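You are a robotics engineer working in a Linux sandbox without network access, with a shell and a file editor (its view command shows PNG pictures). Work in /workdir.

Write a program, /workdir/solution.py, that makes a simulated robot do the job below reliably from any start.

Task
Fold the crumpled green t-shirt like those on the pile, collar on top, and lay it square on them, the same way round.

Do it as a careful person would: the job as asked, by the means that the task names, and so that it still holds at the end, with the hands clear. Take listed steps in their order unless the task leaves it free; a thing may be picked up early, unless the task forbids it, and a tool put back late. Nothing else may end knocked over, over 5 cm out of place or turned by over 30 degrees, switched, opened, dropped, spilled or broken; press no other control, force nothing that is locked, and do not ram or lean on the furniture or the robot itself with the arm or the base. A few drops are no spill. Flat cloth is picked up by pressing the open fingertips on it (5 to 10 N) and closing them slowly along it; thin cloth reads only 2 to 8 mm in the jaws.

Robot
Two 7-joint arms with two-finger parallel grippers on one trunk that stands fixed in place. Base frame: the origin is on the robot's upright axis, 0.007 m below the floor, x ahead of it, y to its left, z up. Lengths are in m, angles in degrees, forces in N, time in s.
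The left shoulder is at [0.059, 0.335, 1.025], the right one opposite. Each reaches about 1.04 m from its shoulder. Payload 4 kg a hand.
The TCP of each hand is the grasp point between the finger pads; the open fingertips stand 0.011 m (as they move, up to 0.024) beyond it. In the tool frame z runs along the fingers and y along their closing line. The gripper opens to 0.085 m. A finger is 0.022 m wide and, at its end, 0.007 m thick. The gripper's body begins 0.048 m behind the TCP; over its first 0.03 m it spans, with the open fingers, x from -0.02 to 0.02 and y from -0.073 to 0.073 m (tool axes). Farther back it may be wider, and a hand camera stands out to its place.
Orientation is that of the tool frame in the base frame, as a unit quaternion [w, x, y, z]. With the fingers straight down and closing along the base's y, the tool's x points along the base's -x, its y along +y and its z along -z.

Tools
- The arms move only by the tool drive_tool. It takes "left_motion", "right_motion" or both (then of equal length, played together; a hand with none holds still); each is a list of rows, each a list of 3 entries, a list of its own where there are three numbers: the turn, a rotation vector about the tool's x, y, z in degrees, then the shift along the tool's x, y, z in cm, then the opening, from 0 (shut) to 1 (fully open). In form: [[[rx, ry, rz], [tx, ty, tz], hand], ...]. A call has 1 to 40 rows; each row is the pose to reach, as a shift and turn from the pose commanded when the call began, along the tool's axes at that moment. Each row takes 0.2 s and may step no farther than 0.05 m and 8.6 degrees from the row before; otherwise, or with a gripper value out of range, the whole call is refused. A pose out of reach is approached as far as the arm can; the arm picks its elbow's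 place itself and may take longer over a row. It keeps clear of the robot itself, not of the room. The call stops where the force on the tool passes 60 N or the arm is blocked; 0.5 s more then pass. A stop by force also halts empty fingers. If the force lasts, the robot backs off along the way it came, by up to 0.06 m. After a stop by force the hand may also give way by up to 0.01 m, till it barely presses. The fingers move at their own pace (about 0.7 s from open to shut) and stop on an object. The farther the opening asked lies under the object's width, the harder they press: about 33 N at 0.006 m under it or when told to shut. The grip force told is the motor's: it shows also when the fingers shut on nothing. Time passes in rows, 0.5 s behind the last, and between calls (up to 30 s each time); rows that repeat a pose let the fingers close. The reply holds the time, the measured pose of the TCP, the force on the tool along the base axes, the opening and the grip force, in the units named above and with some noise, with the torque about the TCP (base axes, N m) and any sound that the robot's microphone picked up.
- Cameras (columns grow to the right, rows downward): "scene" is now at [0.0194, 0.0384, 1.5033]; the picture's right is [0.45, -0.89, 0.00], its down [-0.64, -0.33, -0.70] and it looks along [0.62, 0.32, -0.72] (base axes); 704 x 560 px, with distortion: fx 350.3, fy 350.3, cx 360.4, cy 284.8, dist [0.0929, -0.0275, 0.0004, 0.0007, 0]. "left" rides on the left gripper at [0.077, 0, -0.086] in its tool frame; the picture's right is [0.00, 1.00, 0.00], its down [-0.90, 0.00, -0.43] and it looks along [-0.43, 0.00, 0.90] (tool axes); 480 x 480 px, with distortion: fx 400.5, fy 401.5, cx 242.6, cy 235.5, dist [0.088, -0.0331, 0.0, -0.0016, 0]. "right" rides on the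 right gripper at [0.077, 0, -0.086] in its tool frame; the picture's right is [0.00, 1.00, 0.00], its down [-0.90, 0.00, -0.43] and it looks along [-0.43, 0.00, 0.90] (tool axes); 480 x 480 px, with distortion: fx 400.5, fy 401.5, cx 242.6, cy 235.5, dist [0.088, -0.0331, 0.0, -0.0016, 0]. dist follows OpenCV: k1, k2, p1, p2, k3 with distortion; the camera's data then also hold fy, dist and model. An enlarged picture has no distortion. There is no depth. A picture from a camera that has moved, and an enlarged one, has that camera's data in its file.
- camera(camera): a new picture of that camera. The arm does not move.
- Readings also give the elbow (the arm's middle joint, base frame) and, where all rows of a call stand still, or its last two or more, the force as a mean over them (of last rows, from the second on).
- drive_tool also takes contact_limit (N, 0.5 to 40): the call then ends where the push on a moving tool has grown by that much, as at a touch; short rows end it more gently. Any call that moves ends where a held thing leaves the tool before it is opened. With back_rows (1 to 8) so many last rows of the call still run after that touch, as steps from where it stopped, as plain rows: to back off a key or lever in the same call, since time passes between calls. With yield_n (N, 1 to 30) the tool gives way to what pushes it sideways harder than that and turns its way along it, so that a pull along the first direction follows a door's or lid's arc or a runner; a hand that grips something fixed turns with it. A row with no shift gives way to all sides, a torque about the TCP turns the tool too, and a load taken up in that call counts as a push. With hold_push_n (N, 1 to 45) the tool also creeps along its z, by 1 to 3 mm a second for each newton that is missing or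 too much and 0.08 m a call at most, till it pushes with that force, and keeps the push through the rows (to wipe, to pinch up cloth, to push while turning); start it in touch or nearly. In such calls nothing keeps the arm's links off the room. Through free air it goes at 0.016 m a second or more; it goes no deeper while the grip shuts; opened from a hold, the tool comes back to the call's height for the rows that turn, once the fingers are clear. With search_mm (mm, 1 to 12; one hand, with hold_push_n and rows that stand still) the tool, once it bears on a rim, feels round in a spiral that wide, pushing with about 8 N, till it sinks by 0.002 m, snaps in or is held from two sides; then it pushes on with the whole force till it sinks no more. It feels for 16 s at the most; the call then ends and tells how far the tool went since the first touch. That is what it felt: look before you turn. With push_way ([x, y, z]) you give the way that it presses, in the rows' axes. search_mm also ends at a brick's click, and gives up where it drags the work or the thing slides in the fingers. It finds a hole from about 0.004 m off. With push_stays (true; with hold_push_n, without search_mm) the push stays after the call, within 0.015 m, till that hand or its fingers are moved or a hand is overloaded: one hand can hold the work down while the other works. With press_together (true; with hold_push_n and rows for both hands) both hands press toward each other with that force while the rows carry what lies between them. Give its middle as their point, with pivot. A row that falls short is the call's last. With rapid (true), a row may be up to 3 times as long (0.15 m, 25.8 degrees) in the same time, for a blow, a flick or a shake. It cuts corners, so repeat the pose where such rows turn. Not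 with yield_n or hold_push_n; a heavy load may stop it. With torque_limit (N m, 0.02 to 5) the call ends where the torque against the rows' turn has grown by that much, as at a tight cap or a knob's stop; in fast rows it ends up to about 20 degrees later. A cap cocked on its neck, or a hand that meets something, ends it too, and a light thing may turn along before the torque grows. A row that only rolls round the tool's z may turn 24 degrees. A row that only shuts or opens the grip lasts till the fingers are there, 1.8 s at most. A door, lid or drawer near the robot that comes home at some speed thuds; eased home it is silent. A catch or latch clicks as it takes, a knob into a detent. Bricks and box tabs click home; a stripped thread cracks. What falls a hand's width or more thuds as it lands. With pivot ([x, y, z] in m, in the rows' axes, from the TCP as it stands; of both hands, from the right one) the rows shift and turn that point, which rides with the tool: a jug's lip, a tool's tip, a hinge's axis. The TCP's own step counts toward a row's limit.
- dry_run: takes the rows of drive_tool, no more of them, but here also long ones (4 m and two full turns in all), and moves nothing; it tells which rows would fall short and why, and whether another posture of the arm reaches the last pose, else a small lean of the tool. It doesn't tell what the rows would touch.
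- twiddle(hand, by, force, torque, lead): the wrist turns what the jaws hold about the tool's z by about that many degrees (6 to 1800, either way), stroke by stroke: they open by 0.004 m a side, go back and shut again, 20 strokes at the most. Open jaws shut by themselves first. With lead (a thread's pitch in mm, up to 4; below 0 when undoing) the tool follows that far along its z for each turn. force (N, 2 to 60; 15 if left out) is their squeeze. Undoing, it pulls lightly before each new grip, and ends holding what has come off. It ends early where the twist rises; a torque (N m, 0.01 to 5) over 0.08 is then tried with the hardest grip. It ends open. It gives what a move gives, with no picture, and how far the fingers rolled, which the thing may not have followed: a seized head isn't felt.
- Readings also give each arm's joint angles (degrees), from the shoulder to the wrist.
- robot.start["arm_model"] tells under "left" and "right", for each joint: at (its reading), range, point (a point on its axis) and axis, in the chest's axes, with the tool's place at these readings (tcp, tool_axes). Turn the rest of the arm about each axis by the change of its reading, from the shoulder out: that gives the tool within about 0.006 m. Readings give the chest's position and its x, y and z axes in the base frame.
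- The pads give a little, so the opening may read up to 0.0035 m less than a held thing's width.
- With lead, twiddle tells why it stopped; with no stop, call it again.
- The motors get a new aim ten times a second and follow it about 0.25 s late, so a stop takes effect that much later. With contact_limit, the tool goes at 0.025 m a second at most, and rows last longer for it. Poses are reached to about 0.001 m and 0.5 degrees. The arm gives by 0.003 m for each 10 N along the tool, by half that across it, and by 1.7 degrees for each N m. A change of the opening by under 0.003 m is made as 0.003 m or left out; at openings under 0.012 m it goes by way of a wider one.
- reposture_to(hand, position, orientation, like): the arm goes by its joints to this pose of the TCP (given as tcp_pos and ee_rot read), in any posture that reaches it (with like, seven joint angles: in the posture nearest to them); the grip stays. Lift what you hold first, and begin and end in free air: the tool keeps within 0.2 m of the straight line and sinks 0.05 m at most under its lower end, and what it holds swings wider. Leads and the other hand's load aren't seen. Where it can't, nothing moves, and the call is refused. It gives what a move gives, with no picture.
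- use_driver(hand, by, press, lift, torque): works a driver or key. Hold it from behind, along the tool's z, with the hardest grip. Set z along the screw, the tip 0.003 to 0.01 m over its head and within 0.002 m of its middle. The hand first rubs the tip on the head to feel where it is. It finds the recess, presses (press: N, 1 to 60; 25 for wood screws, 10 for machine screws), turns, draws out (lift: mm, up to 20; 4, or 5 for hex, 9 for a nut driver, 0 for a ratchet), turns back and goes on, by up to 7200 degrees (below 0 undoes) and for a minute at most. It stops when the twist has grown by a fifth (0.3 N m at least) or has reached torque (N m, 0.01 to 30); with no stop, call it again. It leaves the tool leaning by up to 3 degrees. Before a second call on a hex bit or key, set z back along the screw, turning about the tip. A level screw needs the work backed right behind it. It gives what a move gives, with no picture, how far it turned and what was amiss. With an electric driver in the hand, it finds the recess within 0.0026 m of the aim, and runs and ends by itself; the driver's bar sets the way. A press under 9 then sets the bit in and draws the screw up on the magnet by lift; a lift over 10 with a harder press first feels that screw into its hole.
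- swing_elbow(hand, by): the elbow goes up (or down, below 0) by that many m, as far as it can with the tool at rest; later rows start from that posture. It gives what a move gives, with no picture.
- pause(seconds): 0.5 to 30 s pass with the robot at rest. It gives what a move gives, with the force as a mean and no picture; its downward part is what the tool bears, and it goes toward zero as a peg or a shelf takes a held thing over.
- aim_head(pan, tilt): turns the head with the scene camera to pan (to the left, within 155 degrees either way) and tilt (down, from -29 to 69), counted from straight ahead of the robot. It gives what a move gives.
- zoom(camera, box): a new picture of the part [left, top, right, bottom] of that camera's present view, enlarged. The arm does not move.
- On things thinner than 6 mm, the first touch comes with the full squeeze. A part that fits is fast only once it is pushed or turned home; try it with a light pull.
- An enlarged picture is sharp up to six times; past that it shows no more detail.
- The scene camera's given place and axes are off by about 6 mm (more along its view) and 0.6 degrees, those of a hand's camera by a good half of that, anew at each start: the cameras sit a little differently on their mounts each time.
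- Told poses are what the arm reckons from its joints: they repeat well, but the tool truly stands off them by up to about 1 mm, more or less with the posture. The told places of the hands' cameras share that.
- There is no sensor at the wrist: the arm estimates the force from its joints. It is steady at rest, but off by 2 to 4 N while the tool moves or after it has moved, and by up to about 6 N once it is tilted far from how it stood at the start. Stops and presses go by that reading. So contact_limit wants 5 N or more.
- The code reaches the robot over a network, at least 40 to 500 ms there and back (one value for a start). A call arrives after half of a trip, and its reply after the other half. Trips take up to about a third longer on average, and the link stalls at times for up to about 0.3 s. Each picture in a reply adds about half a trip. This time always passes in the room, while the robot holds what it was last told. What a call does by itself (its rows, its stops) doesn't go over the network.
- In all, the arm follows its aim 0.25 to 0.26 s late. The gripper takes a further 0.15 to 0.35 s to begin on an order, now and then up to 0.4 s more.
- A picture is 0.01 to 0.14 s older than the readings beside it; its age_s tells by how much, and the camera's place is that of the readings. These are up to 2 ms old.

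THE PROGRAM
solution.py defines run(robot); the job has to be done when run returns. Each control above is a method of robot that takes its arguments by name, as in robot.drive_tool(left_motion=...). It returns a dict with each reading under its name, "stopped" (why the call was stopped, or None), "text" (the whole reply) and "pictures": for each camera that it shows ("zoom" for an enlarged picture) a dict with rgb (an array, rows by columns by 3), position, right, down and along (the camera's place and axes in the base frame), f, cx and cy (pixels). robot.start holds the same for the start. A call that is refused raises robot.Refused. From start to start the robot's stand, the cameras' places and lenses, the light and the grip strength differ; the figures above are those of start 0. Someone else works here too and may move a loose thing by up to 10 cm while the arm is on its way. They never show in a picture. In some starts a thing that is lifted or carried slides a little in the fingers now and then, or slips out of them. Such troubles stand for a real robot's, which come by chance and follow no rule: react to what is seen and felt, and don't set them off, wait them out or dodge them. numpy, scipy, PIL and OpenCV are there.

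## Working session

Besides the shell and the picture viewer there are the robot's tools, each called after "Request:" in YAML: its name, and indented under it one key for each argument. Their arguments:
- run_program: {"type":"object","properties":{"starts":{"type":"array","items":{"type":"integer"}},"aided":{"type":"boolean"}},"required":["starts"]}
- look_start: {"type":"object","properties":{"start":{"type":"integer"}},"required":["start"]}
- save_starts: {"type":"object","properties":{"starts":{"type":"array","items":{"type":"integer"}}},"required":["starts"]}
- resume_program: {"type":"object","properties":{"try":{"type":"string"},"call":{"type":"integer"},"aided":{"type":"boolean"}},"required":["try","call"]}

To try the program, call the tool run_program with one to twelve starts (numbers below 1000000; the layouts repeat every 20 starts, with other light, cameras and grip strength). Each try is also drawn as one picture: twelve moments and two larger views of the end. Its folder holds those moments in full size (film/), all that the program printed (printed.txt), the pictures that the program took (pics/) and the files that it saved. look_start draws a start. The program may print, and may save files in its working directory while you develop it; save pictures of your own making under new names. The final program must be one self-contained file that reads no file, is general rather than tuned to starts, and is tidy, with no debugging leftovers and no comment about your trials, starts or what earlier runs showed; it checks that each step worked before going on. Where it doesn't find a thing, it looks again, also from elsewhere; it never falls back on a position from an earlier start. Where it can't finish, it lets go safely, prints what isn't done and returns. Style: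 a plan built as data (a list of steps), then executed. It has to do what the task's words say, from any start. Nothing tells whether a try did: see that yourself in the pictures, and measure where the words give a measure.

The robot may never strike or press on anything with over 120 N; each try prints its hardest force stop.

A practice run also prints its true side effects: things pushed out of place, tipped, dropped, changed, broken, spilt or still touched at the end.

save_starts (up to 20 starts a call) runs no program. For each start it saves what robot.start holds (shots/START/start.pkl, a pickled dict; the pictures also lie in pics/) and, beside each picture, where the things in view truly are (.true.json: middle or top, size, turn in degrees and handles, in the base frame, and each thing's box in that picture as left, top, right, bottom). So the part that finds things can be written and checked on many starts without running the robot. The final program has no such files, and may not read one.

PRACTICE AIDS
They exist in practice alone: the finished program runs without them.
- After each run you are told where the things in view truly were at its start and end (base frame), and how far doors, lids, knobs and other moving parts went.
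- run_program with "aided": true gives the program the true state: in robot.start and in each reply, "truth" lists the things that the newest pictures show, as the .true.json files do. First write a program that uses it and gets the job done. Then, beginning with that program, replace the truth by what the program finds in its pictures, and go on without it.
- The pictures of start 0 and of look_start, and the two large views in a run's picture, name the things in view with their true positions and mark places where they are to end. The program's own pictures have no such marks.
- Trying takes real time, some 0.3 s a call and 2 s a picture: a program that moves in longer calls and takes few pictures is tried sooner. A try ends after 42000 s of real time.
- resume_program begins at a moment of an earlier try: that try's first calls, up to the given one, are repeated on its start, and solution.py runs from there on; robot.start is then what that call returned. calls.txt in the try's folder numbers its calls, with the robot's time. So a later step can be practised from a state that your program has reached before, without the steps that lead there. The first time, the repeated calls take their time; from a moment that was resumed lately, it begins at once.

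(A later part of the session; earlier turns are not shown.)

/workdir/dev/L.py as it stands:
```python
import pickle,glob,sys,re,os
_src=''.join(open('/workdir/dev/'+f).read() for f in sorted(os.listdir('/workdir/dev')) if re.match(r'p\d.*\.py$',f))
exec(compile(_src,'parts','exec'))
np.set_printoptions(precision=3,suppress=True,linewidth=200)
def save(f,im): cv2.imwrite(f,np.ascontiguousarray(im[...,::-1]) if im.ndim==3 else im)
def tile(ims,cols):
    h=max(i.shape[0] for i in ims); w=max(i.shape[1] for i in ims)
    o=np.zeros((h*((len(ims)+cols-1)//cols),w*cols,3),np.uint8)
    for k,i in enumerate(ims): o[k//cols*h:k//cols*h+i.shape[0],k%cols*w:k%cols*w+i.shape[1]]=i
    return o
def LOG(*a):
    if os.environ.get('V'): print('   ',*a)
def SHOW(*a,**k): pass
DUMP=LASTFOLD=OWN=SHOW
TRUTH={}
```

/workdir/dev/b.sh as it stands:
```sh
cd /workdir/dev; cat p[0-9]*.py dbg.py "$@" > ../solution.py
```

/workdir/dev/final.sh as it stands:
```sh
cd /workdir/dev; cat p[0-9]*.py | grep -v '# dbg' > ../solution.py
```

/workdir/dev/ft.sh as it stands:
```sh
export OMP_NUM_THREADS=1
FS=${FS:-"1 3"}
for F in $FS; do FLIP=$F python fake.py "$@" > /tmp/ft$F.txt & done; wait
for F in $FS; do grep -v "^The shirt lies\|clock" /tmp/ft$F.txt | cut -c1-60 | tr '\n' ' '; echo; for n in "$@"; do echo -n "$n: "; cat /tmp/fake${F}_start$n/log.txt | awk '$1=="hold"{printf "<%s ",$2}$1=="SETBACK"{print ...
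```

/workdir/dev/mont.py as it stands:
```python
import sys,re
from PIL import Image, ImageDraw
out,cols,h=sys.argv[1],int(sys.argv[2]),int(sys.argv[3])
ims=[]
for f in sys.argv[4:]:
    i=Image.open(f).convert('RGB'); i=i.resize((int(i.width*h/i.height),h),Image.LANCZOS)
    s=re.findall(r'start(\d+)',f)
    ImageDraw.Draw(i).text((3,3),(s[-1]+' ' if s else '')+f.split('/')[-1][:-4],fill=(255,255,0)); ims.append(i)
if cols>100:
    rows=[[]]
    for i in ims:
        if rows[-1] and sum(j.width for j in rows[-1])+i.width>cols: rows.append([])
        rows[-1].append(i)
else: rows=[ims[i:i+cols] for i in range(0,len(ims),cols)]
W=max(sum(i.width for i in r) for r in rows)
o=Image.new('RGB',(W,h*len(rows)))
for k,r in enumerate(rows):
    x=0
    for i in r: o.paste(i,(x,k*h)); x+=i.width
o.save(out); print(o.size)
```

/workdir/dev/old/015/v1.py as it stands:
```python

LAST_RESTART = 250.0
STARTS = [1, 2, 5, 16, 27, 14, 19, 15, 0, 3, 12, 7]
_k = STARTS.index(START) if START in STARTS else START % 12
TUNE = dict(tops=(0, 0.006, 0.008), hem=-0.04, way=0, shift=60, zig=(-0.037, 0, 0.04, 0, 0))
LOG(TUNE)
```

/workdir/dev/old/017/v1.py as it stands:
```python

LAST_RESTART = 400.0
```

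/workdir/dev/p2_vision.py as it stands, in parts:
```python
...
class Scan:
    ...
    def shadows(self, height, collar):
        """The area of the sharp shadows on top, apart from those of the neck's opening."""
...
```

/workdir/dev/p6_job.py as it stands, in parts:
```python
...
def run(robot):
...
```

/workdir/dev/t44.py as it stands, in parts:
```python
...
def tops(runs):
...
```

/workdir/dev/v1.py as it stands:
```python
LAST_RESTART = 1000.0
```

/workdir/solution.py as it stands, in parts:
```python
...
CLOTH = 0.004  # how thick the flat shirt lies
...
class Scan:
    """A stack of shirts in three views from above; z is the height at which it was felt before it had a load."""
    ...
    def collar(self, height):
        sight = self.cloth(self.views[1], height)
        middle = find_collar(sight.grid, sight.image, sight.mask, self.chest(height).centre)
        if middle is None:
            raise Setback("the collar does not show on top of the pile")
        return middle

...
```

```bash
cd /workdir/dev; nproc; sh b.sh v1.py; time FS="0 1 2 3" sh ft.sh 6106 6119 6102 5003 5030 5007 5016 5010 5001 5004 5005 5009 2>&1 | cut -c1-260
```

```text
2
Stopped, since the shirt does not lie flat on the pile. Not  Stopped, since the shirt does not lie flat on the pile. Not  Stopped, since the shirt does not lie flat on the pile. Not  Stopped, since the shirt does not lie flat on the pile. Not  Stopped, since t
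6106: #0 c100 sk-8 g0 T0 t0 @-57 | <top #0 c111 sk-24 g12 T40 t1 @-73 | #0 c217 sk48 g24 T25 t5 @-1 | @2 | LF c93 g34 sw2 T25 s1 -0.224] SB push 0 lean short 0.152 push 0 lean short 0.034 
6119: #0 c89 sk8 g0 T0 t0 @4 | <top #0 c172 sk8 g21 T40 t1 @4 | #0 c234 sk-16 g77 T25 t9 @-20 | @2 | LF c134 g62 sw22 T25 s-1 -0.174] SB push 0 lean short 0.203 push 0 lean short 0.121 push 0 lean short 0.051 
6102: #0 c38 sk0 g0 T0 t0 @2 | <top #0 c41 sk0 g0 T40 t1 @2 | #0 c145 sk-40 g15 T25 t5 @-38 | @2 | LF c110 g36 sw40 T25 s-1 0.026] SB push 0 lean short 0.401 
5003: #0 c117 sk-16 g0 T0 t0 @-67 | <top #0 c116 sk-24 g6 T40 t2 @-75 | #0 c229 sk40 g27 T25 t5 @-11 | @2 | LF c106 g34 sw12 T25 s1 -0.323] SB push 0 lean short 0.051 
5030: #0 c237 sk0 g0 T0 t1 @2 | <top #0 c533 sk0 g45 T40 t1 @2 | #13 c548 sk8 g192 T25 t9 @10 | @2 | LF c202 g144 sw-9 T25 s-1 -0.224] SB push 0 lean short 0.152 push 0 lean short 0.082 
5007: #0 c113 sk8 g0 T0 t0 @-32 | <top #0 c134 sk-16 g24 T40 t2 @-56 | #0 c206 sk40 g32 T25 t10 @-0 | @2 | LF c85 g35 sw2 T25 s1 -0.373] SB 
5016: #0 c123 sk8 g0 T0 t1 @-32 | <top #0 c148 sk-16 g27 T40 t2 @-56 | #0 c213 sk40 g35 T25 t10 @-0 | @2 | LF c105 g36 sw2 T25 s1 -0.224] SB push 0 lean short 0.152 push 0 lean short 0.057 
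5010: #0 c56 sk0 g0 T0 t1 @2 | <top #0 c67 sk0 g9 T40 t1 @2 | #1 c133 sk-40 g18 T25 t11 @-38 | @2 | LF c81 g37 sw39 T25 s-1 -0.273] SB push 0 lean short 0.101 
5001: #0 c47 sk0 g0 T0 t1 @2 | <top #0 c57 sk0 g3 T40 t1 @2 | #0 c149 sk-32 g15 T25 t6 @-30 | @2 | LF c120 g70 sw31 T25 s-1 0.076] SB push 0 lean short 0.451 
5004: #0 c113 sk-16 g0 T0 t0 @-64 | <top #0 c112 sk-24 g6 T40 t2 @-72 | #0 c226 sk48 g27 T25 t8 @0 | @2 | LF c94 g34 sw1 T25 s1 -0.224] SB push 0 lean short 0.152 push 0 lean short 0.023 
5005: #0 c46 sk0 g0 T0 t0 @-0 | <top #0 c58 sk0 g6 T40 t1 @-0 | #0 c147 sk-32 g15 T25 t7 @-32 | @2 | LF c107 g34 sw34 T25 s-1 -0.074] SB push 0 lean short 0.302 
5009: #0 c100 sk-8 g0 T0 t0 @-58 | <top #0 c110 sk-24 g12 T40 t2 @-74 | #0 c221 sk48 g25 T25 t7 @-2 | @2 | LF c97 g34 sw3 T25 s1 -0.273] SB push 0 lean short 0.101 
Stopped, since the shirt does not lie flat on the pile. Not  Stopped, since the shirt does not lie flat on the pile. Not  Stopped, since the shirt does not lie flat on the pile. Not  Stopped, since the shirt does not lie flat on the pile. Not  Stopped, since t
6106: #0 c100 sk-8 g0 T0 t0 @-57 | <top #0 c106 sk-24 g9 T40 t1 @-73 | #0 c217 sk48 g24 T25 t6 @-1 | @2 | LF c93 g34 sw2 T25 s1 -0.224] SB push 0 lean short 0.152 push 0 lean short 0.034 
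6119: #0 c89 sk8 g0 T0 t1 @4 | <top #0 c157 sk8 g6 T40 t1 @4 | #0 c234 sk-16 g77 T25 t12 @-20 | @2 | LF c134 g62 sw22 T25 s-1 -0.174] SB push 0 lean short 0.203 push 0 lean short 0.121 push 0 lean short 0.051 
6102: #0 c38 sk0 g0 T0 t0 @2 | <top #0 c44 sk0 g3 T40 t1 @2 | #0 c145 sk-40 g15 T25 t3 @-38 | @2 | LF c110 g36 sw40 T25 s-1 0.026] SB push 0 lean short 0.401 
5003: #0 c117 sk-16 g0 T0 t1 @-67 | <top #0 c130 sk-24 g22 T40 t1 @-75 | #0 c229 sk40 g27 T25 t6 @-11 | @2 | LF c106 g34 sw12 T25 s1 -0.323] SB push 0 lean short 0.051 
5030: #0 c237 sk0 g0 T0 t1 @2 | <top #0 c533 sk0 g45 T40 t1 @2 | #13 c548 sk8 g192 T25 t7 @10 | @2 | LF c202 g144 sw-9 T25 s-1 -0.224] SB push 0 lean short 0.152 push 0 lean short 0.082 
5007: #0 c113 sk8 g0 T0 t1 @-32 | <top #0 c119 sk-16 g12 T40 t1 @-56 | #0 c206 sk40 g32 T25 t8 @-0 | @2 | LF c85 g35 sw2 T25 s1 -0.373] SB 
5016: #0 c123 sk8 g0 T0 t0 @-32 | <top #0 c127 sk-16 g9 T40 t1 @-56 | #0 c213 sk40 g35 T25 t8 @-0 | @2 | LF c105 g36 sw2 T25 s1 -0.224] SB push 0 lean short 0.152 push 0 lean short 0.057 
5010: #0 c56 sk0 g0 T0 t1 @2 | <top #0 c61 sk0 g3 T40 t1 @2 | #1 c133 sk-40 g18 T25 t12 @-38 | @2 | LF c81 g37 sw39 T25 s-1 -0.273] SB push 0 lean short 0.101 
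5001: #0 c47 sk0 g0 T0 t0 @2 | <top #0 c57 sk0 g3 T40 t1 @2 | #0 c149 sk-32 g15 T25 t5 @-30 | @2 | LF c120 g70 sw31 T25 s-1 0.076] SB push 0 lean short 0.451 
5004: #0 c113 sk-16 g0 T0 t0 @-64 | <top #0 c120 sk-24 g15 T40 t1 @-72 | #0 c226 sk48 g27 T25 t7 @0 | @2 | LF c94 g34 sw1 T25 s1 -0.224] SB push 0 lean short 0.152 push 0 lean short 0.023 
5005: #0 c46 sk0 g0 T0 t0 @-0 | <top #0 c55 sk0 g3 T40 t1 @-0 | #0 c147 sk-32 g15 T25 t7 @-32 | @2 | LF c107 g34 sw34 T25 s-1 -0.074] SB push 0 lean short 0.302 
5009: #0 c100 sk-8 g0 T0 t0 @-58 | <top #0 c105 sk-24 g9 T40 t1 @-74 | #0 c221 sk48 g25 T25 t8 @-2 | @2 | LF c97 g34 sw3 T25 s1 -0.273] SB push 0 lean short 0.101 
Stopped, since the shirt does not lie flat on the pile. Not  Stopped, since the hands cannot take the shirt to the pile f Stopped, since the shirt does not lie flat on the pile. Not  Stopped, since the shirt does not lie flat on the pile. Not  Stopped, since t
6106: #0 c100 sk-8 g0 T0 t1 @-57 | <top t8 <side #18 c344 sk-8 g54 T0 t1 @-130 | <top #0 c141 sk-24 g42 T0 t1 @-73 | #0 c218 sk48 g25 T25 t6 @-1 | @2 | LF c93 g34 sw2 T25 s1 -0.224] SB push 0 lean short 0.152 push 0 lean short 0.034 
6119: #0 c89 sk8 g0 T0 t0 @4 | <top #34 c411 sk104 g21 T0 t4 @-80 | #0 c246 sk-24 g88 T25 t10 @-28 | SB 
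6102: #0 c38 sk0 g0 T0 t1 @2 | <top #22 c267 sk72 g0 T0 t3 @-106 | #7 c244 sk48 g77 T25 t8 @-130 | @2 | LF c128 g83 sw132 T25 s-1 -0.024] SB push 0 lean short 0.353 
5003: #0 c117 sk-16 g0 T0 t0 @-67 | <top t5 <side t0 #0 c117 sk-16 g0 T0 t0 @-67 | <top #0 c116 sk-24 g6 T40 t2 @-75 | #0 c229 sk40 g27 T25 t6 @-11 | @2 | LF c106 g34 sw12 T25 s1 -0.323] SB push 0 lean short 0.051 
5030: #0 c237 sk0 g0 T0 t0 @2 | <top t1 <side t1 #0 c237 sk0 g0 T0 t0 @2 | <top #0 c533 sk0 g45 T40 t1 @2 | #13 c548 sk8 g192 T25 t7 @10 | @2 | LF c202 g144 sw-9 T25 s-1 -0.224] SB push 0 lean short 0.152 push 0 lean short 0.082 
5007: #0 c113 sk8 g0 T0 t1 @-32 | <top t13 <side t1 #0 c113 sk8 g0 T0 t0 @-32 | <top #0 c134 sk-16 g24 T40 t1 @-56 | #0 c206 sk40 g32 T25 t8 @-0 | @2 | LF c85 g35 sw2 T25 s1 -0.373] SB 
5016: #0 c123 sk8 g0 T0 t0 @-32 | <top t16 <side #54 c364 sk-16 g45 T0 t2 @-130 | <top #0 c187 sk-16 g66 T0 t0 @-56 | #0 c213 sk40 g35 T25 t7 @-0 | @2 | LF c105 g36 sw2 T25 s1 -0.224] SB push 0 lean short 0.152 push 0 lean short 0.057 
5010: #0 c56 sk0 g0 T0 t0 @2 | <top #3 c262 sk104 g9 T0 t1 @-74 | #0 c182 sk-40 g68 T25 t15 @-38 | @2 | LF c81 g37 sw39 T25 s-1 -0.273] SB push 0 lean short 0.101 
5001: #0 c47 sk0 g0 T0 t0 @2 | <top #12 c270 sk96 g3 T0 t2 @-82 | #0 c223 sk-40 g88 T25 t6 @-38 | @2 | LF c107 g37 sw39 T25 s-1 0.076] SB push 0 lean short 0.451 
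5004: #0 c113 sk-16 g0 T0 t0 @-64 | <top t4 <side t0 #0 c113 sk-16 g0 T0 t0 @-64 | <top #0 c112 sk-24 g6 T40 t1 @-72 | #0 c226 sk48 g27 T25 t3 @0 | @2 | LF c94 g34 sw1 T25 s1 -0.224] SB push 0 lean short 0.152 push 0 lean short 0.023 
5005: #0 c46 sk0 g0 T0 t0 @-0 | <top #24 c287 sk104 g6 T0 t1 @-76 | #0 c205 sk-32 g72 T25 t3 @-32 | @2 | LF c107 g34 sw34 T25 s-1 -0.074] SB push 0 lean short 0.302 
5009: #0 c100 sk-8 g0 T0 t0 @-58 | <top t3 <side #28 c360 sk-8 g57 T0 t1 @-131 | <top #0 c142 sk-24 g43 T0 t0 @-74 | #0 c221 sk48 g25 T25 t3 @-2 | @2 | LF c97 g34 sw3 T25 s1 -0.273] SB push 0 lean short 0.101 
Stopped, since the shirt does not lie flat on the pile. Not  Stopped, since the shirt does not lie flat on the pile. Not  Stopped, since the shirt does not lie flat on the pile. Not  Stopped, since the shirt does not lie flat on the pile. Not  Stopped, since t
6106: #0 c100 sk-8 g0 T0 t0 @-57 | <top t3 <side #3 c449 sk-48 g15 T0 t1 @-23 | <top t0 #0 c308 sk48 g124 T25 t7 @-1 | @2 | LF c102 g35 sw2 T25 s1 -0.273] SB push 0 lean short 0.101 
6119: #0 c89 sk8 g0 T0 t1 @4 | <top t5 <side #0 c345 sk0 g40 T0 t1 @69 | <top t0 #0 c253 sk-16 g92 T25 t11 @-20 | @2 | LF c134 g62 sw22 T25 s-1 -0.174] SB push 0 lean short 0.203 push 0 lean short 0.121 push 0 lean short 0.051 
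6102: #0 c38 sk0 g0 T0 t0 @2 | <top #46 c305 sk-80 g3 T0 t4 @102 | #1 c241 sk-32 g91 T25 t6 @150 | @2 | LF c130 g81 sw-148 T25 s1 0.026] SB push 0 lean short 0.401 
5003: #0 c117 sk-16 g0 T0 t0 @-67 | <top t3 <side #0 c446 sk-48 g9 T0 t1 @-25 | <top t0 #0 c330 sk48 g133 T25 t6 @-3 | @2 | LF c106 g35 sw4 T25 s1 -0.323] SB push 0 lean short 0.051 
5030: #0 c237 sk0 g0 T0 t1 @2 | <top t2 <side t1 #0 c237 sk0 g0 T0 t0 @2 | <top #0 c533 sk0 g45 T40 t1 @2 | #13 c548 sk8 g192 T25 t8 @10 | @2 | LF c202 g144 sw-9 T25 s-1 -0.224] SB push 0 lean short 0.152 push 0 lean short 0.082 
5007: #0 c113 sk8 g0 T0 t0 @-32 | <top t5 <side t2 #0 c113 sk8 g0 T0 t0 @-32 | <top #0 c119 sk-16 g12 T40 t1 @-56 | #0 c206 sk40 g32 T25 t9 @-0 | @2 | LF c85 g35 sw2 T25 s1 -0.373] SB 
5016: #0 c123 sk8 g0 T0 t0 @-32 | <top t2 <side #14 c567 sk-32 g33 T0 t2 @1 | <top t0 #0 c293 sk40 g118 T25 t10 @-0 | @2 | LF c105 g36 sw2 T25 s1 -0.224] SB push 0 lean short 0.152 push 0 lean short 0.057 
5010: #0 c56 sk0 g0 T0 t0 @2 | <top #20 c305 sk-80 g3 T0 t3 @102 | #5 c228 sk0 g105 T25 t15 @2 | @2 | LF c99 g48 sw-1 T25 s-1 -0.373] SB 
5001: #0 c47 sk0 g0 T0 t1 @2 | <top #39 c308 sk-80 g3 T0 t5 @102 | #2 c244 sk-32 g83 T25 t6 @150 | @2 | LF c131 g55 sw-149 T25 s1 0.026] SB push 0 lean short 0.401 
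5004: #0 c113 sk-16 g0 T0 t0 @-64 | <top t3 <side #0 c435 sk-48 g9 T0 t1 @-22 | <top t0 #0 c314 sk48 g124 T25 t8 @0 | @2 | LF c102 g35 sw1 T25 s1 -0.273] SB push 0 lean short 0.101 
5005: #0 c46 sk0 g0 T0 t0 @-0 | <top #57 c329 sk-80 g3 T0 t2 @100 | #5 c243 sk-32 g105 T25 t4 @-32 | @2 | LF c107 g34 sw34 T25 s-1 -0.074] SB push 0 lean short 0.302 
5009: #0 c100 sk-8 g0 T0 t0 @-58 | <top t1 <side #2 c446 sk-48 g15 T0 t0 @-24 | <top t0 #0 c313 sk48 g124 T25 t3 @-2 | @2 | LF c108 g32 sw3 T25 s1 -0.323] SB push 0 lean short 0.051 
real	4m42.699s
user	8m42.189s
sys	0m6.812s
```

```bash
cd /workdir/dev; cat > t49.py <<'E'
from t44 import *
import L
L.relief = lambda *a: None
for n, s in tops(['022', '023']):
    S = Scan([s.view] * 3, s.grid.rect._replace(half=np.array([.111, .092])), s.z + CLOTH - .016)
    try: print(n, round(1e6 * S.shadows(.016, S.collar(.016))), end=' | ')
    except Setback as e: print(n, e, end=' | ')
E
python t49.py; echo; sh final.sh; cd ..; python -m pyflakes solution.py 2>&1 | head; python -c "import solution"; awk 'length>120' solution.py | wc -l; grep -n "LOG\|SHOW\|DUMP\|dbg" solution.py; diff dev/old/final_a.py solution.py | grep -c '^[<>]'; cp solution.py dev/old/final_b.py; md5sum solution.py
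```

```text
022_3007:147 0 | 022_3007:170 11 | 022_3012:129 15 | 022_5000:154 26 | 022_5001:132 0 | 022_5003:126 0 | 022_5003:147 121 | 022_5003:297 0 | 022_5003:316 103 | 022_5007:126 0 | 022_5007:162 0 | 022_5007:235 0 | 022_5007:255 0 | 022_5007:270 0 | 022_5008:124 0 | 022_5008:148 116 | 022_5010:121 0 | 022_5014:142 0 | 022_5014:163 0 | 022_5016:99 0 | 022_5016:120 0 | 022_5019:136 0 | 022_5019:158 70 | 022_5030:191 0 | 022_5030:217 2 | 023_6100:163 0 | 023_6100:177 0 | 023_6101:96 0 | 023_6101:116 2 | 023_6101:131 0 | 023_6102:131 0 | 023_6102:244 0 | 023_6102:262 447 | 023_6102:282 735 | 023_6103:95 0 | 023_6103:119 17 | 023_6104:113 0 | 023_6105:113 0 | 023_6105:133 0 | 023_6106:256 0 | 023_6106:274 0 | 023_6107:107 0 | 023_6107:128 0 | 023_6108:207 0 | 023_6108:226 0 | 023_6109:118 0 | 023_6109:156 0 | 023_6115:124 0 | 023_6115:144 96 | 023_6119:283 0 | 023_6119:301 0 | 
python3.13: No module named pyflakes
0
75
fb4e6de894a8a8fdb55b20989d7198c8  solution.py
```

Request:
run_program:
  starts: [7002,7006,7010,7011,7012,7013,7014,7015,7016,7017,7018,7019]

```text
start 7002: the program ran to its end; ended at 936 s after 311 calls; force stops 0; side effects: none; picture: runs/025_start7002/film.png
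truly, at the start (base frame, m): green t-shirt middle [0.687, -0.321, 0.778], its own corners (two of the hem, then the upper outer ends) [[0.653, -0.309, 0.749], [0.664, -0.251, 0.75], [0.644, -0.288, 0.771], [0.721, -0.322, 0.749]], the middle of its top edge [0.723, -0.259, 0.75], 21% lying open; folded green t-shirt middle [0.656, -0.694, 0.779], turned -91.0 degrees
truly, at the end (base frame, m): green t-shirt middle [0.643, -0.697, 0.801], its own corners (two of the hem, then the upper outer ends) [[0.73, -0.684, 0.793], [0.726, -0.731, 0.796], [0.648, -0.65, 0.801], [0.696, -0.732, 0.79]], the middle of its top edge [0.761, -0.726, 0.789], 30% lying open
Trying again, since the shirt lies askew on the pile.
Trying again, since the fingers get too little cloth.
Trying again, since the fingers get too little cloth.
Trying again, since the fingers get too little cloth.
Trying again, since the fingers get too little cloth.
The shirt lies folded on the pile.

start 7006: the program ran to its end; ended at 2678 s after 1037 calls; force stops 0; side effects: none; picture: runs/025_start7006/film.png
truly, at the start (base frame, m): green t-shirt middle [0.694, 0.313, 0.769], its own corners (two of the hem, then the upper outer ends) [[0.662, 0.295, 0.74], [0.625, 0.34, 0.741], [0.641, 0.302, 0.762], [0.717, 0.339, 0.74]], the middle of its top edge [0.669, 0.381, 0.741], 21% lying open
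truly, at the end (base frame, m): green t-shirt middle [0.486, 0.473, 0.752], its own corners (two of the hem, then the upper outer ends) [[0.381, 0.733, 0.744], [0.533, 0.473, 0.762], [0.574, 0.351, 0.741], [0.546, 0.486, 0.74]], the middle of its top edge [0.523, 0.32, 0.759], 30% lying open
Trying again, since the fold across the waist is not straight or not in the middle.
Trying again, since the shirt does not come to lie flat.
Trying again, since a move was stopped: stopped in row 19 (left hand): the held thing left the tool; the commanded pose is now the measured one.
Trying again, since the shirt does not come to lie flat.
Trying again, since the fingers get too little cloth.
Trying again, since the shirt does not come to lie flat.
Stopped, since a move was stopped: stopped in row 3 (left hand): the held thing left the tool; the commanded pose is now the measured one. Not done: spread the shirt face up; fold its lower half under; slide the pile to where both hands reach; measure the pile from above; fold the sides under and lay it on the pile; smooth it down; have it lie neat and square on the pile; push the pile back to its place.

start 7010: the program ran to its end; ended at 338 s after 123 calls; force stops 0; side effects: none; picture: runs/025_start7010/film.png
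truly, at the start (base frame, m): green t-shirt middle [0.69, -0.316, 0.771], its own corners (two of the hem, then the upper outer ends) [[0.656, -0.303, 0.743], [0.668, -0.246, 0.743], [0.647, -0.282, 0.764], [0.724, -0.318, 0.743]], the middle of its top edge [0.726, -0.254, 0.744], 21% lying open; folded green t-shirt middle [0.655, -0.689, 0.772], turned -91.0 degrees; folded green t-shirt middle [0.665, -0.697, 0.751], turned -94.0 degrees
truly, at the end (base frame, m): green t-shirt middle [0.633, -0.687, 0.794], its own corners (two of the hem, then the upper outer ends) [[0.721, -0.696, 0.784], [0.719, -0.725, 0.784], [0.656, -0.647, 0.796], [0.666, -0.738, 0.784]], the middle of its top edge [0.748, -0.696, 0.784], 29% lying open
The shirt lies folded on the pile.

start 7011: the program ran to its end; ended at 264 s after 97 calls; force stops 0; side effects: none; picture: runs/025_start7011/film.png
truly, at the start (base frame, m): green t-shirt middle [0.681, -0.318, 0.776], its own corners (two of the hem, then the upper outer ends) [[0.647, -0.305, 0.748], [0.658, -0.247, 0.748], [0.638, -0.284, 0.769], [0.715, -0.319, 0.748]], the middle of its top edge [0.717, -0.255, 0.749], 21% lying open; folded green t-shirt middle [0.649, -0.69, 0.778], turned -91.0 degrees; folded green t-shirt middle [0.66, -0.698, 0.756], turned -93.0 degrees
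truly, at the end (base frame, m): green t-shirt middle [0.623, -0.699, 0.8], its own corners (two of the hem, then the upper outer ends) [[0.703, -0.696, 0.791], [0.719, -0.72, 0.789], [0.648, -0.654, 0.799], [0.656, -0.752, 0.789]], the middle of its top edge [0.739, -0.703, 0.79], 29% lying open
The shirt lies folded on the pile.

start 7012: the program ran to its end; ended at 722 s after 254 calls; force stops 0; side effects: none; picture: runs/025_start7012/film.png
truly, at the start (base frame, m): green t-shirt middle [0.673, 0.373, 0.773], its own corners (two of the hem, then the upper outer ends) [[0.642, 0.354, 0.745], [0.603, 0.398, 0.745], [0.62, 0.36, 0.766], [0.695, 0.4, 0.745]], the middle of its top edge [0.645, 0.44, 0.746], 21% lying open
truly, at the end (base frame, m): green t-shirt middle [0.933, 0.115, 0.799], its own corners (two of the hem, then the upper outer ends) [[0.966, 0.222, 0.786], [1.017, 0.176, 0.787], [0.951, 0.131, 0.788], [0.966, 0.095, 0.809]], the middle of its top edge [0.998, 0.19, 0.8], 27% lying open; juice bottle middle [-0.019, 0.859, 0.791], turned -39.0 degrees
Trying again, since the shirt hangs over the pile's edge.
The shirt lies folded on the pile.

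start 7013: the program ran to its end; ended at 860 s after 304 calls; force stops 0; side effects: none; picture: runs/025_start7013/film.png
truly, at the start (base frame, m): green t-shirt middle [0.707, -0.261, 0.776], its own corners (two of the hem, then the upper outer ends) [[0.671, -0.251, 0.748], [0.678, -0.192, 0.748], [0.661, -0.231, 0.769], [0.741, -0.259, 0.748]], the middle of its top edge [0.737, -0.195, 0.749], 21% lying open; folded green t-shirt middle [0.707, -0.635, 0.778], turned -86.0 degrees; folded green t-shirt middle [0.718, -0.642, 0.756], turned -89.0 degrees
truly, at the end (base frame, m): green t-shirt middle [0.701, -0.641, 0.799], its own corners (two of the hem, then the upper outer ends) [[0.784, -0.647, 0.79], [0.781, -0.665, 0.792], [0.704, -0.597, 0.797], [0.736, -0.659, 0.789]], the middle of its top edge [0.814, -0.641, 0.788], 28% lying open
Trying again, since the shirt hangs over the pile's edge.
Trying again, since something sticks out from the folded shirt.
The shirt lies folded on the pile.

start 7014: the program ran to its end; ended at 318 s after 106 calls; force stops 0; side effects: none; picture: runs/025_start7014/film.png
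truly, at the start (base frame, m): green t-shirt middle [0.709, -0.269, 0.774], its own corners (two of the hem, then the upper outer ends) [[0.674, -0.258, 0.745], [0.683, -0.199, 0.745], [0.664, -0.237, 0.767], [0.743, -0.268, 0.745]], the middle of its top edge [0.742, -0.205, 0.746], 21% lying open; folded green t-shirt middle [0.693, -0.642, 0.775], turned -88.0 degrees; folded green t-shirt middle [0.704, -0.65, 0.754], turned -91.0 degrees
truly, at the end (base frame, m): green t-shirt middle [0.676, -0.653, 0.797], its own corners (two of the hem, then the upper outer ends) [[0.772, -0.653, 0.787], [0.748, -0.691, 0.799], [0.707, -0.609, 0.795], [0.704, -0.683, 0.786]], the middle of its top edge [0.794, -0.644, 0.786], 28% lying open; egg rest middle [0.566, 0.644, 0.749], turned -90.0 degrees
The shirt lies folded on the pile.

start 7015: the program ran to its end; ended at 779 s after 281 calls; force stops 0; side effects: none; picture: runs/025_start7015/film.png
truly, at the start (base frame, m): green t-shirt middle [0.688, 0.32, 0.772], its own corners (two of the hem, then the upper outer ends) [[0.656, 0.301, 0.743], [0.619, 0.346, 0.744], [0.634, 0.308, 0.765], [0.71, 0.346, 0.744]], the middle of its top edge [0.661, 0.387, 0.745], 21% lying open
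truly, at the end (base frame, m): green t-shirt middle [0.955, 0.043, 0.795], its own corners (two of the hem, then the upper outer ends) [[1.007, 0.136, 0.785], [1.034, 0.086, 0.785], [0.948, 0.068, 0.784], [1.003, 0.039, 0.795]], the middle of its top edge [1.028, 0.124, 0.79], 29% lying open; juice bottle middle [0.01, 0.826, 0.79], turned -41.0 degrees
Trying again, since the chest does not lie smooth on top.
Trying again, since something sticks out from the folded shirt.
The shirt lies folded on the pile.

start 7016: the program ran to its end; ended at 967 s after 292 calls; force stops 0; side effects: none; picture: runs/025_start7016/film.png
truly, at the start (base frame, m): green t-shirt middle [0.744, 0.254, 0.774], its own corners (two of the hem, then the upper outer ends) [[0.71, 0.24, 0.746], [0.68, 0.291, 0.746], [0.69, 0.25, 0.767], [0.77, 0.276, 0.746]], the middle of its top edge [0.729, 0.324, 0.747], 21% lying open
truly, at the end (base frame, m): green t-shirt middle [0.969, -0.062, 0.798], its own corners (two of the hem, then the upper outer ends) [[1.038, 0.029, 0.788], [1.06, 0.001, 0.787], [0.962, -0.017, 0.787], [1.011, -0.078, 0.797]], the middle of its top edge [1.045, 0.005, 0.795], 27% lying open; egg rest middle [0.051, 0.864, 0.749], turned -50.0 degrees
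Trying again, since the shirt lies askew on the pile.
Trying again, since the fold across the waist is not straight or not in the middle.
The shirt lies folded on the pile.

start 7017: the program ran to its end; ended at 322 s after 115 calls; force stops 0; side effects: none; picture: runs/025_start7017/film.png
truly, at the start (base frame, m): green t-shirt middle [0.675, 0.345, 0.77], its own corners (two of the hem, then the upper outer ends) [[0.643, 0.326, 0.741], [0.605, 0.37, 0.742], [0.622, 0.332, 0.763], [0.696, 0.372, 0.742]], the middle of its top edge [0.647, 0.412, 0.743], 21% lying open
truly, at the end (base frame, m): green t-shirt middle [0.924, 0.088, 0.794], its own corners (two of the hem, then the upper outer ends) [[0.961, 0.174, 0.786], [1.004, 0.134, 0.783], [0.921, 0.132, 0.782], [0.948, 0.086, 0.79]], the middle of its top edge [0.995, 0.183, 0.784], 29% lying open; juice bottle middle [-0.013, 0.837, 0.788], turned -40.0 degrees
The shirt lies folded on the pile.

start 7018: the program ran to its end; ended at 257 s after 98 calls; force stops 0; side effects: none; picture: runs/025_start7018/film.png
truly, at the start (base frame, m): green t-shirt middle [0.69, 0.334, 0.772], its own corners (two of the hem, then the upper outer ends) [[0.658, 0.315, 0.744], [0.621, 0.361, 0.744], [0.637, 0.322, 0.765], [0.713, 0.36, 0.744]], the middle of its top edge [0.665, 0.401, 0.745], 21% lying open
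truly, at the end (base frame, m): green t-shirt middle [0.949, 0.059, 0.794], its own corners (two of the hem, then the upper outer ends) [[1.015, 0.159, 0.785], [1.047, 0.114, 0.785], [0.952, 0.092, 0.785], [0.981, 0.029, 0.798]], the middle of its top edge [1.006, 0.137, 0.791], 28% lying open; juice bottle middle [0.019, 0.848, 0.79], turned -42.0 degrees
The shirt lies folded on the pile.

start 7019: the program ran to its end; ended at 444 s after 152 calls; force stops 0; side effects: none; picture: runs/025_start7019/film.png
truly, at the start (base frame, m): green t-shirt middle [0.759, 0.028, 0.776], its own corners (two of the hem, then the upper outer ends) [[0.723, 0.036, 0.748], [0.728, 0.095, 0.748], [0.712, 0.056, 0.769], [0.793, 0.03, 0.748]], the middle of its top edge [0.787, 0.094, 0.749], 21% lying open
truly, at the end (base frame, m): green t-shirt middle [0.766, -0.36, 0.799], its own corners (two of the hem, then the upper outer ends) [[0.853, -0.339, 0.798], [0.859, -0.39, 0.79], [0.804, -0.329, 0.789], [0.796, -0.405, 0.806]], the middle of its top edge [0.874, -0.338, 0.791], 29% lying open; pepper packet middle [0.19, -0.754, 0.802], turned 3.0 degrees; salt packet middle [0.184, -0.751, 0.798], turned 7.0 degrees; pepper packet middle [0.184, -0.759, 0.794], turned 7.0 degrees; packet caddy middle [0.185, -0.755, 0.796], turned 4.0 degrees; salt packet middle [0.19, -0.758, 0.79], turned 6.0 degrees
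The shirt lies folded on the pile.
```

```bash
cd /workdir; fs=""; for d in runs/025_*; do [ $d = runs/025_start7006 ] && continue; f=$(ls $d/pics/*_right.png $d/pics/*_left.png | sort -V | tail -2 | head -1); fs="$fs $f"; done; python dev/mont.py /tmp/a.png 4 440 $fs
cat > dev/hist.py <<'E'
import glob,os,subprocess,sys,json
import numpy as np
d,lo,hi,h=sys.argv[1],int(sys.argv[2]),int(sys.argv[3]),sys.argv[4]
num=lambda f:int(os.path.basename(f).split('_')[0])
fs=sorted(glob.glob(f'/workdir/runs/{d}/pics/*_zoom.png'),key=num); ns=[num(f) for f in fs]
keep=[f for k,f in enumerate(fs) if lo<ns[k]<=hi and ns[k]-ns[k-1]>2]
subprocess.run(['python','/workdir/dev/mont.py',sys.argv[5] if len(sys.argv)>5 else '/tmp/b.png','2000',h]+keep)
E
python dev/hist.py 025_start7006 26 600 200
```

```text
(1760, 1320)
(2000, 1800)
```

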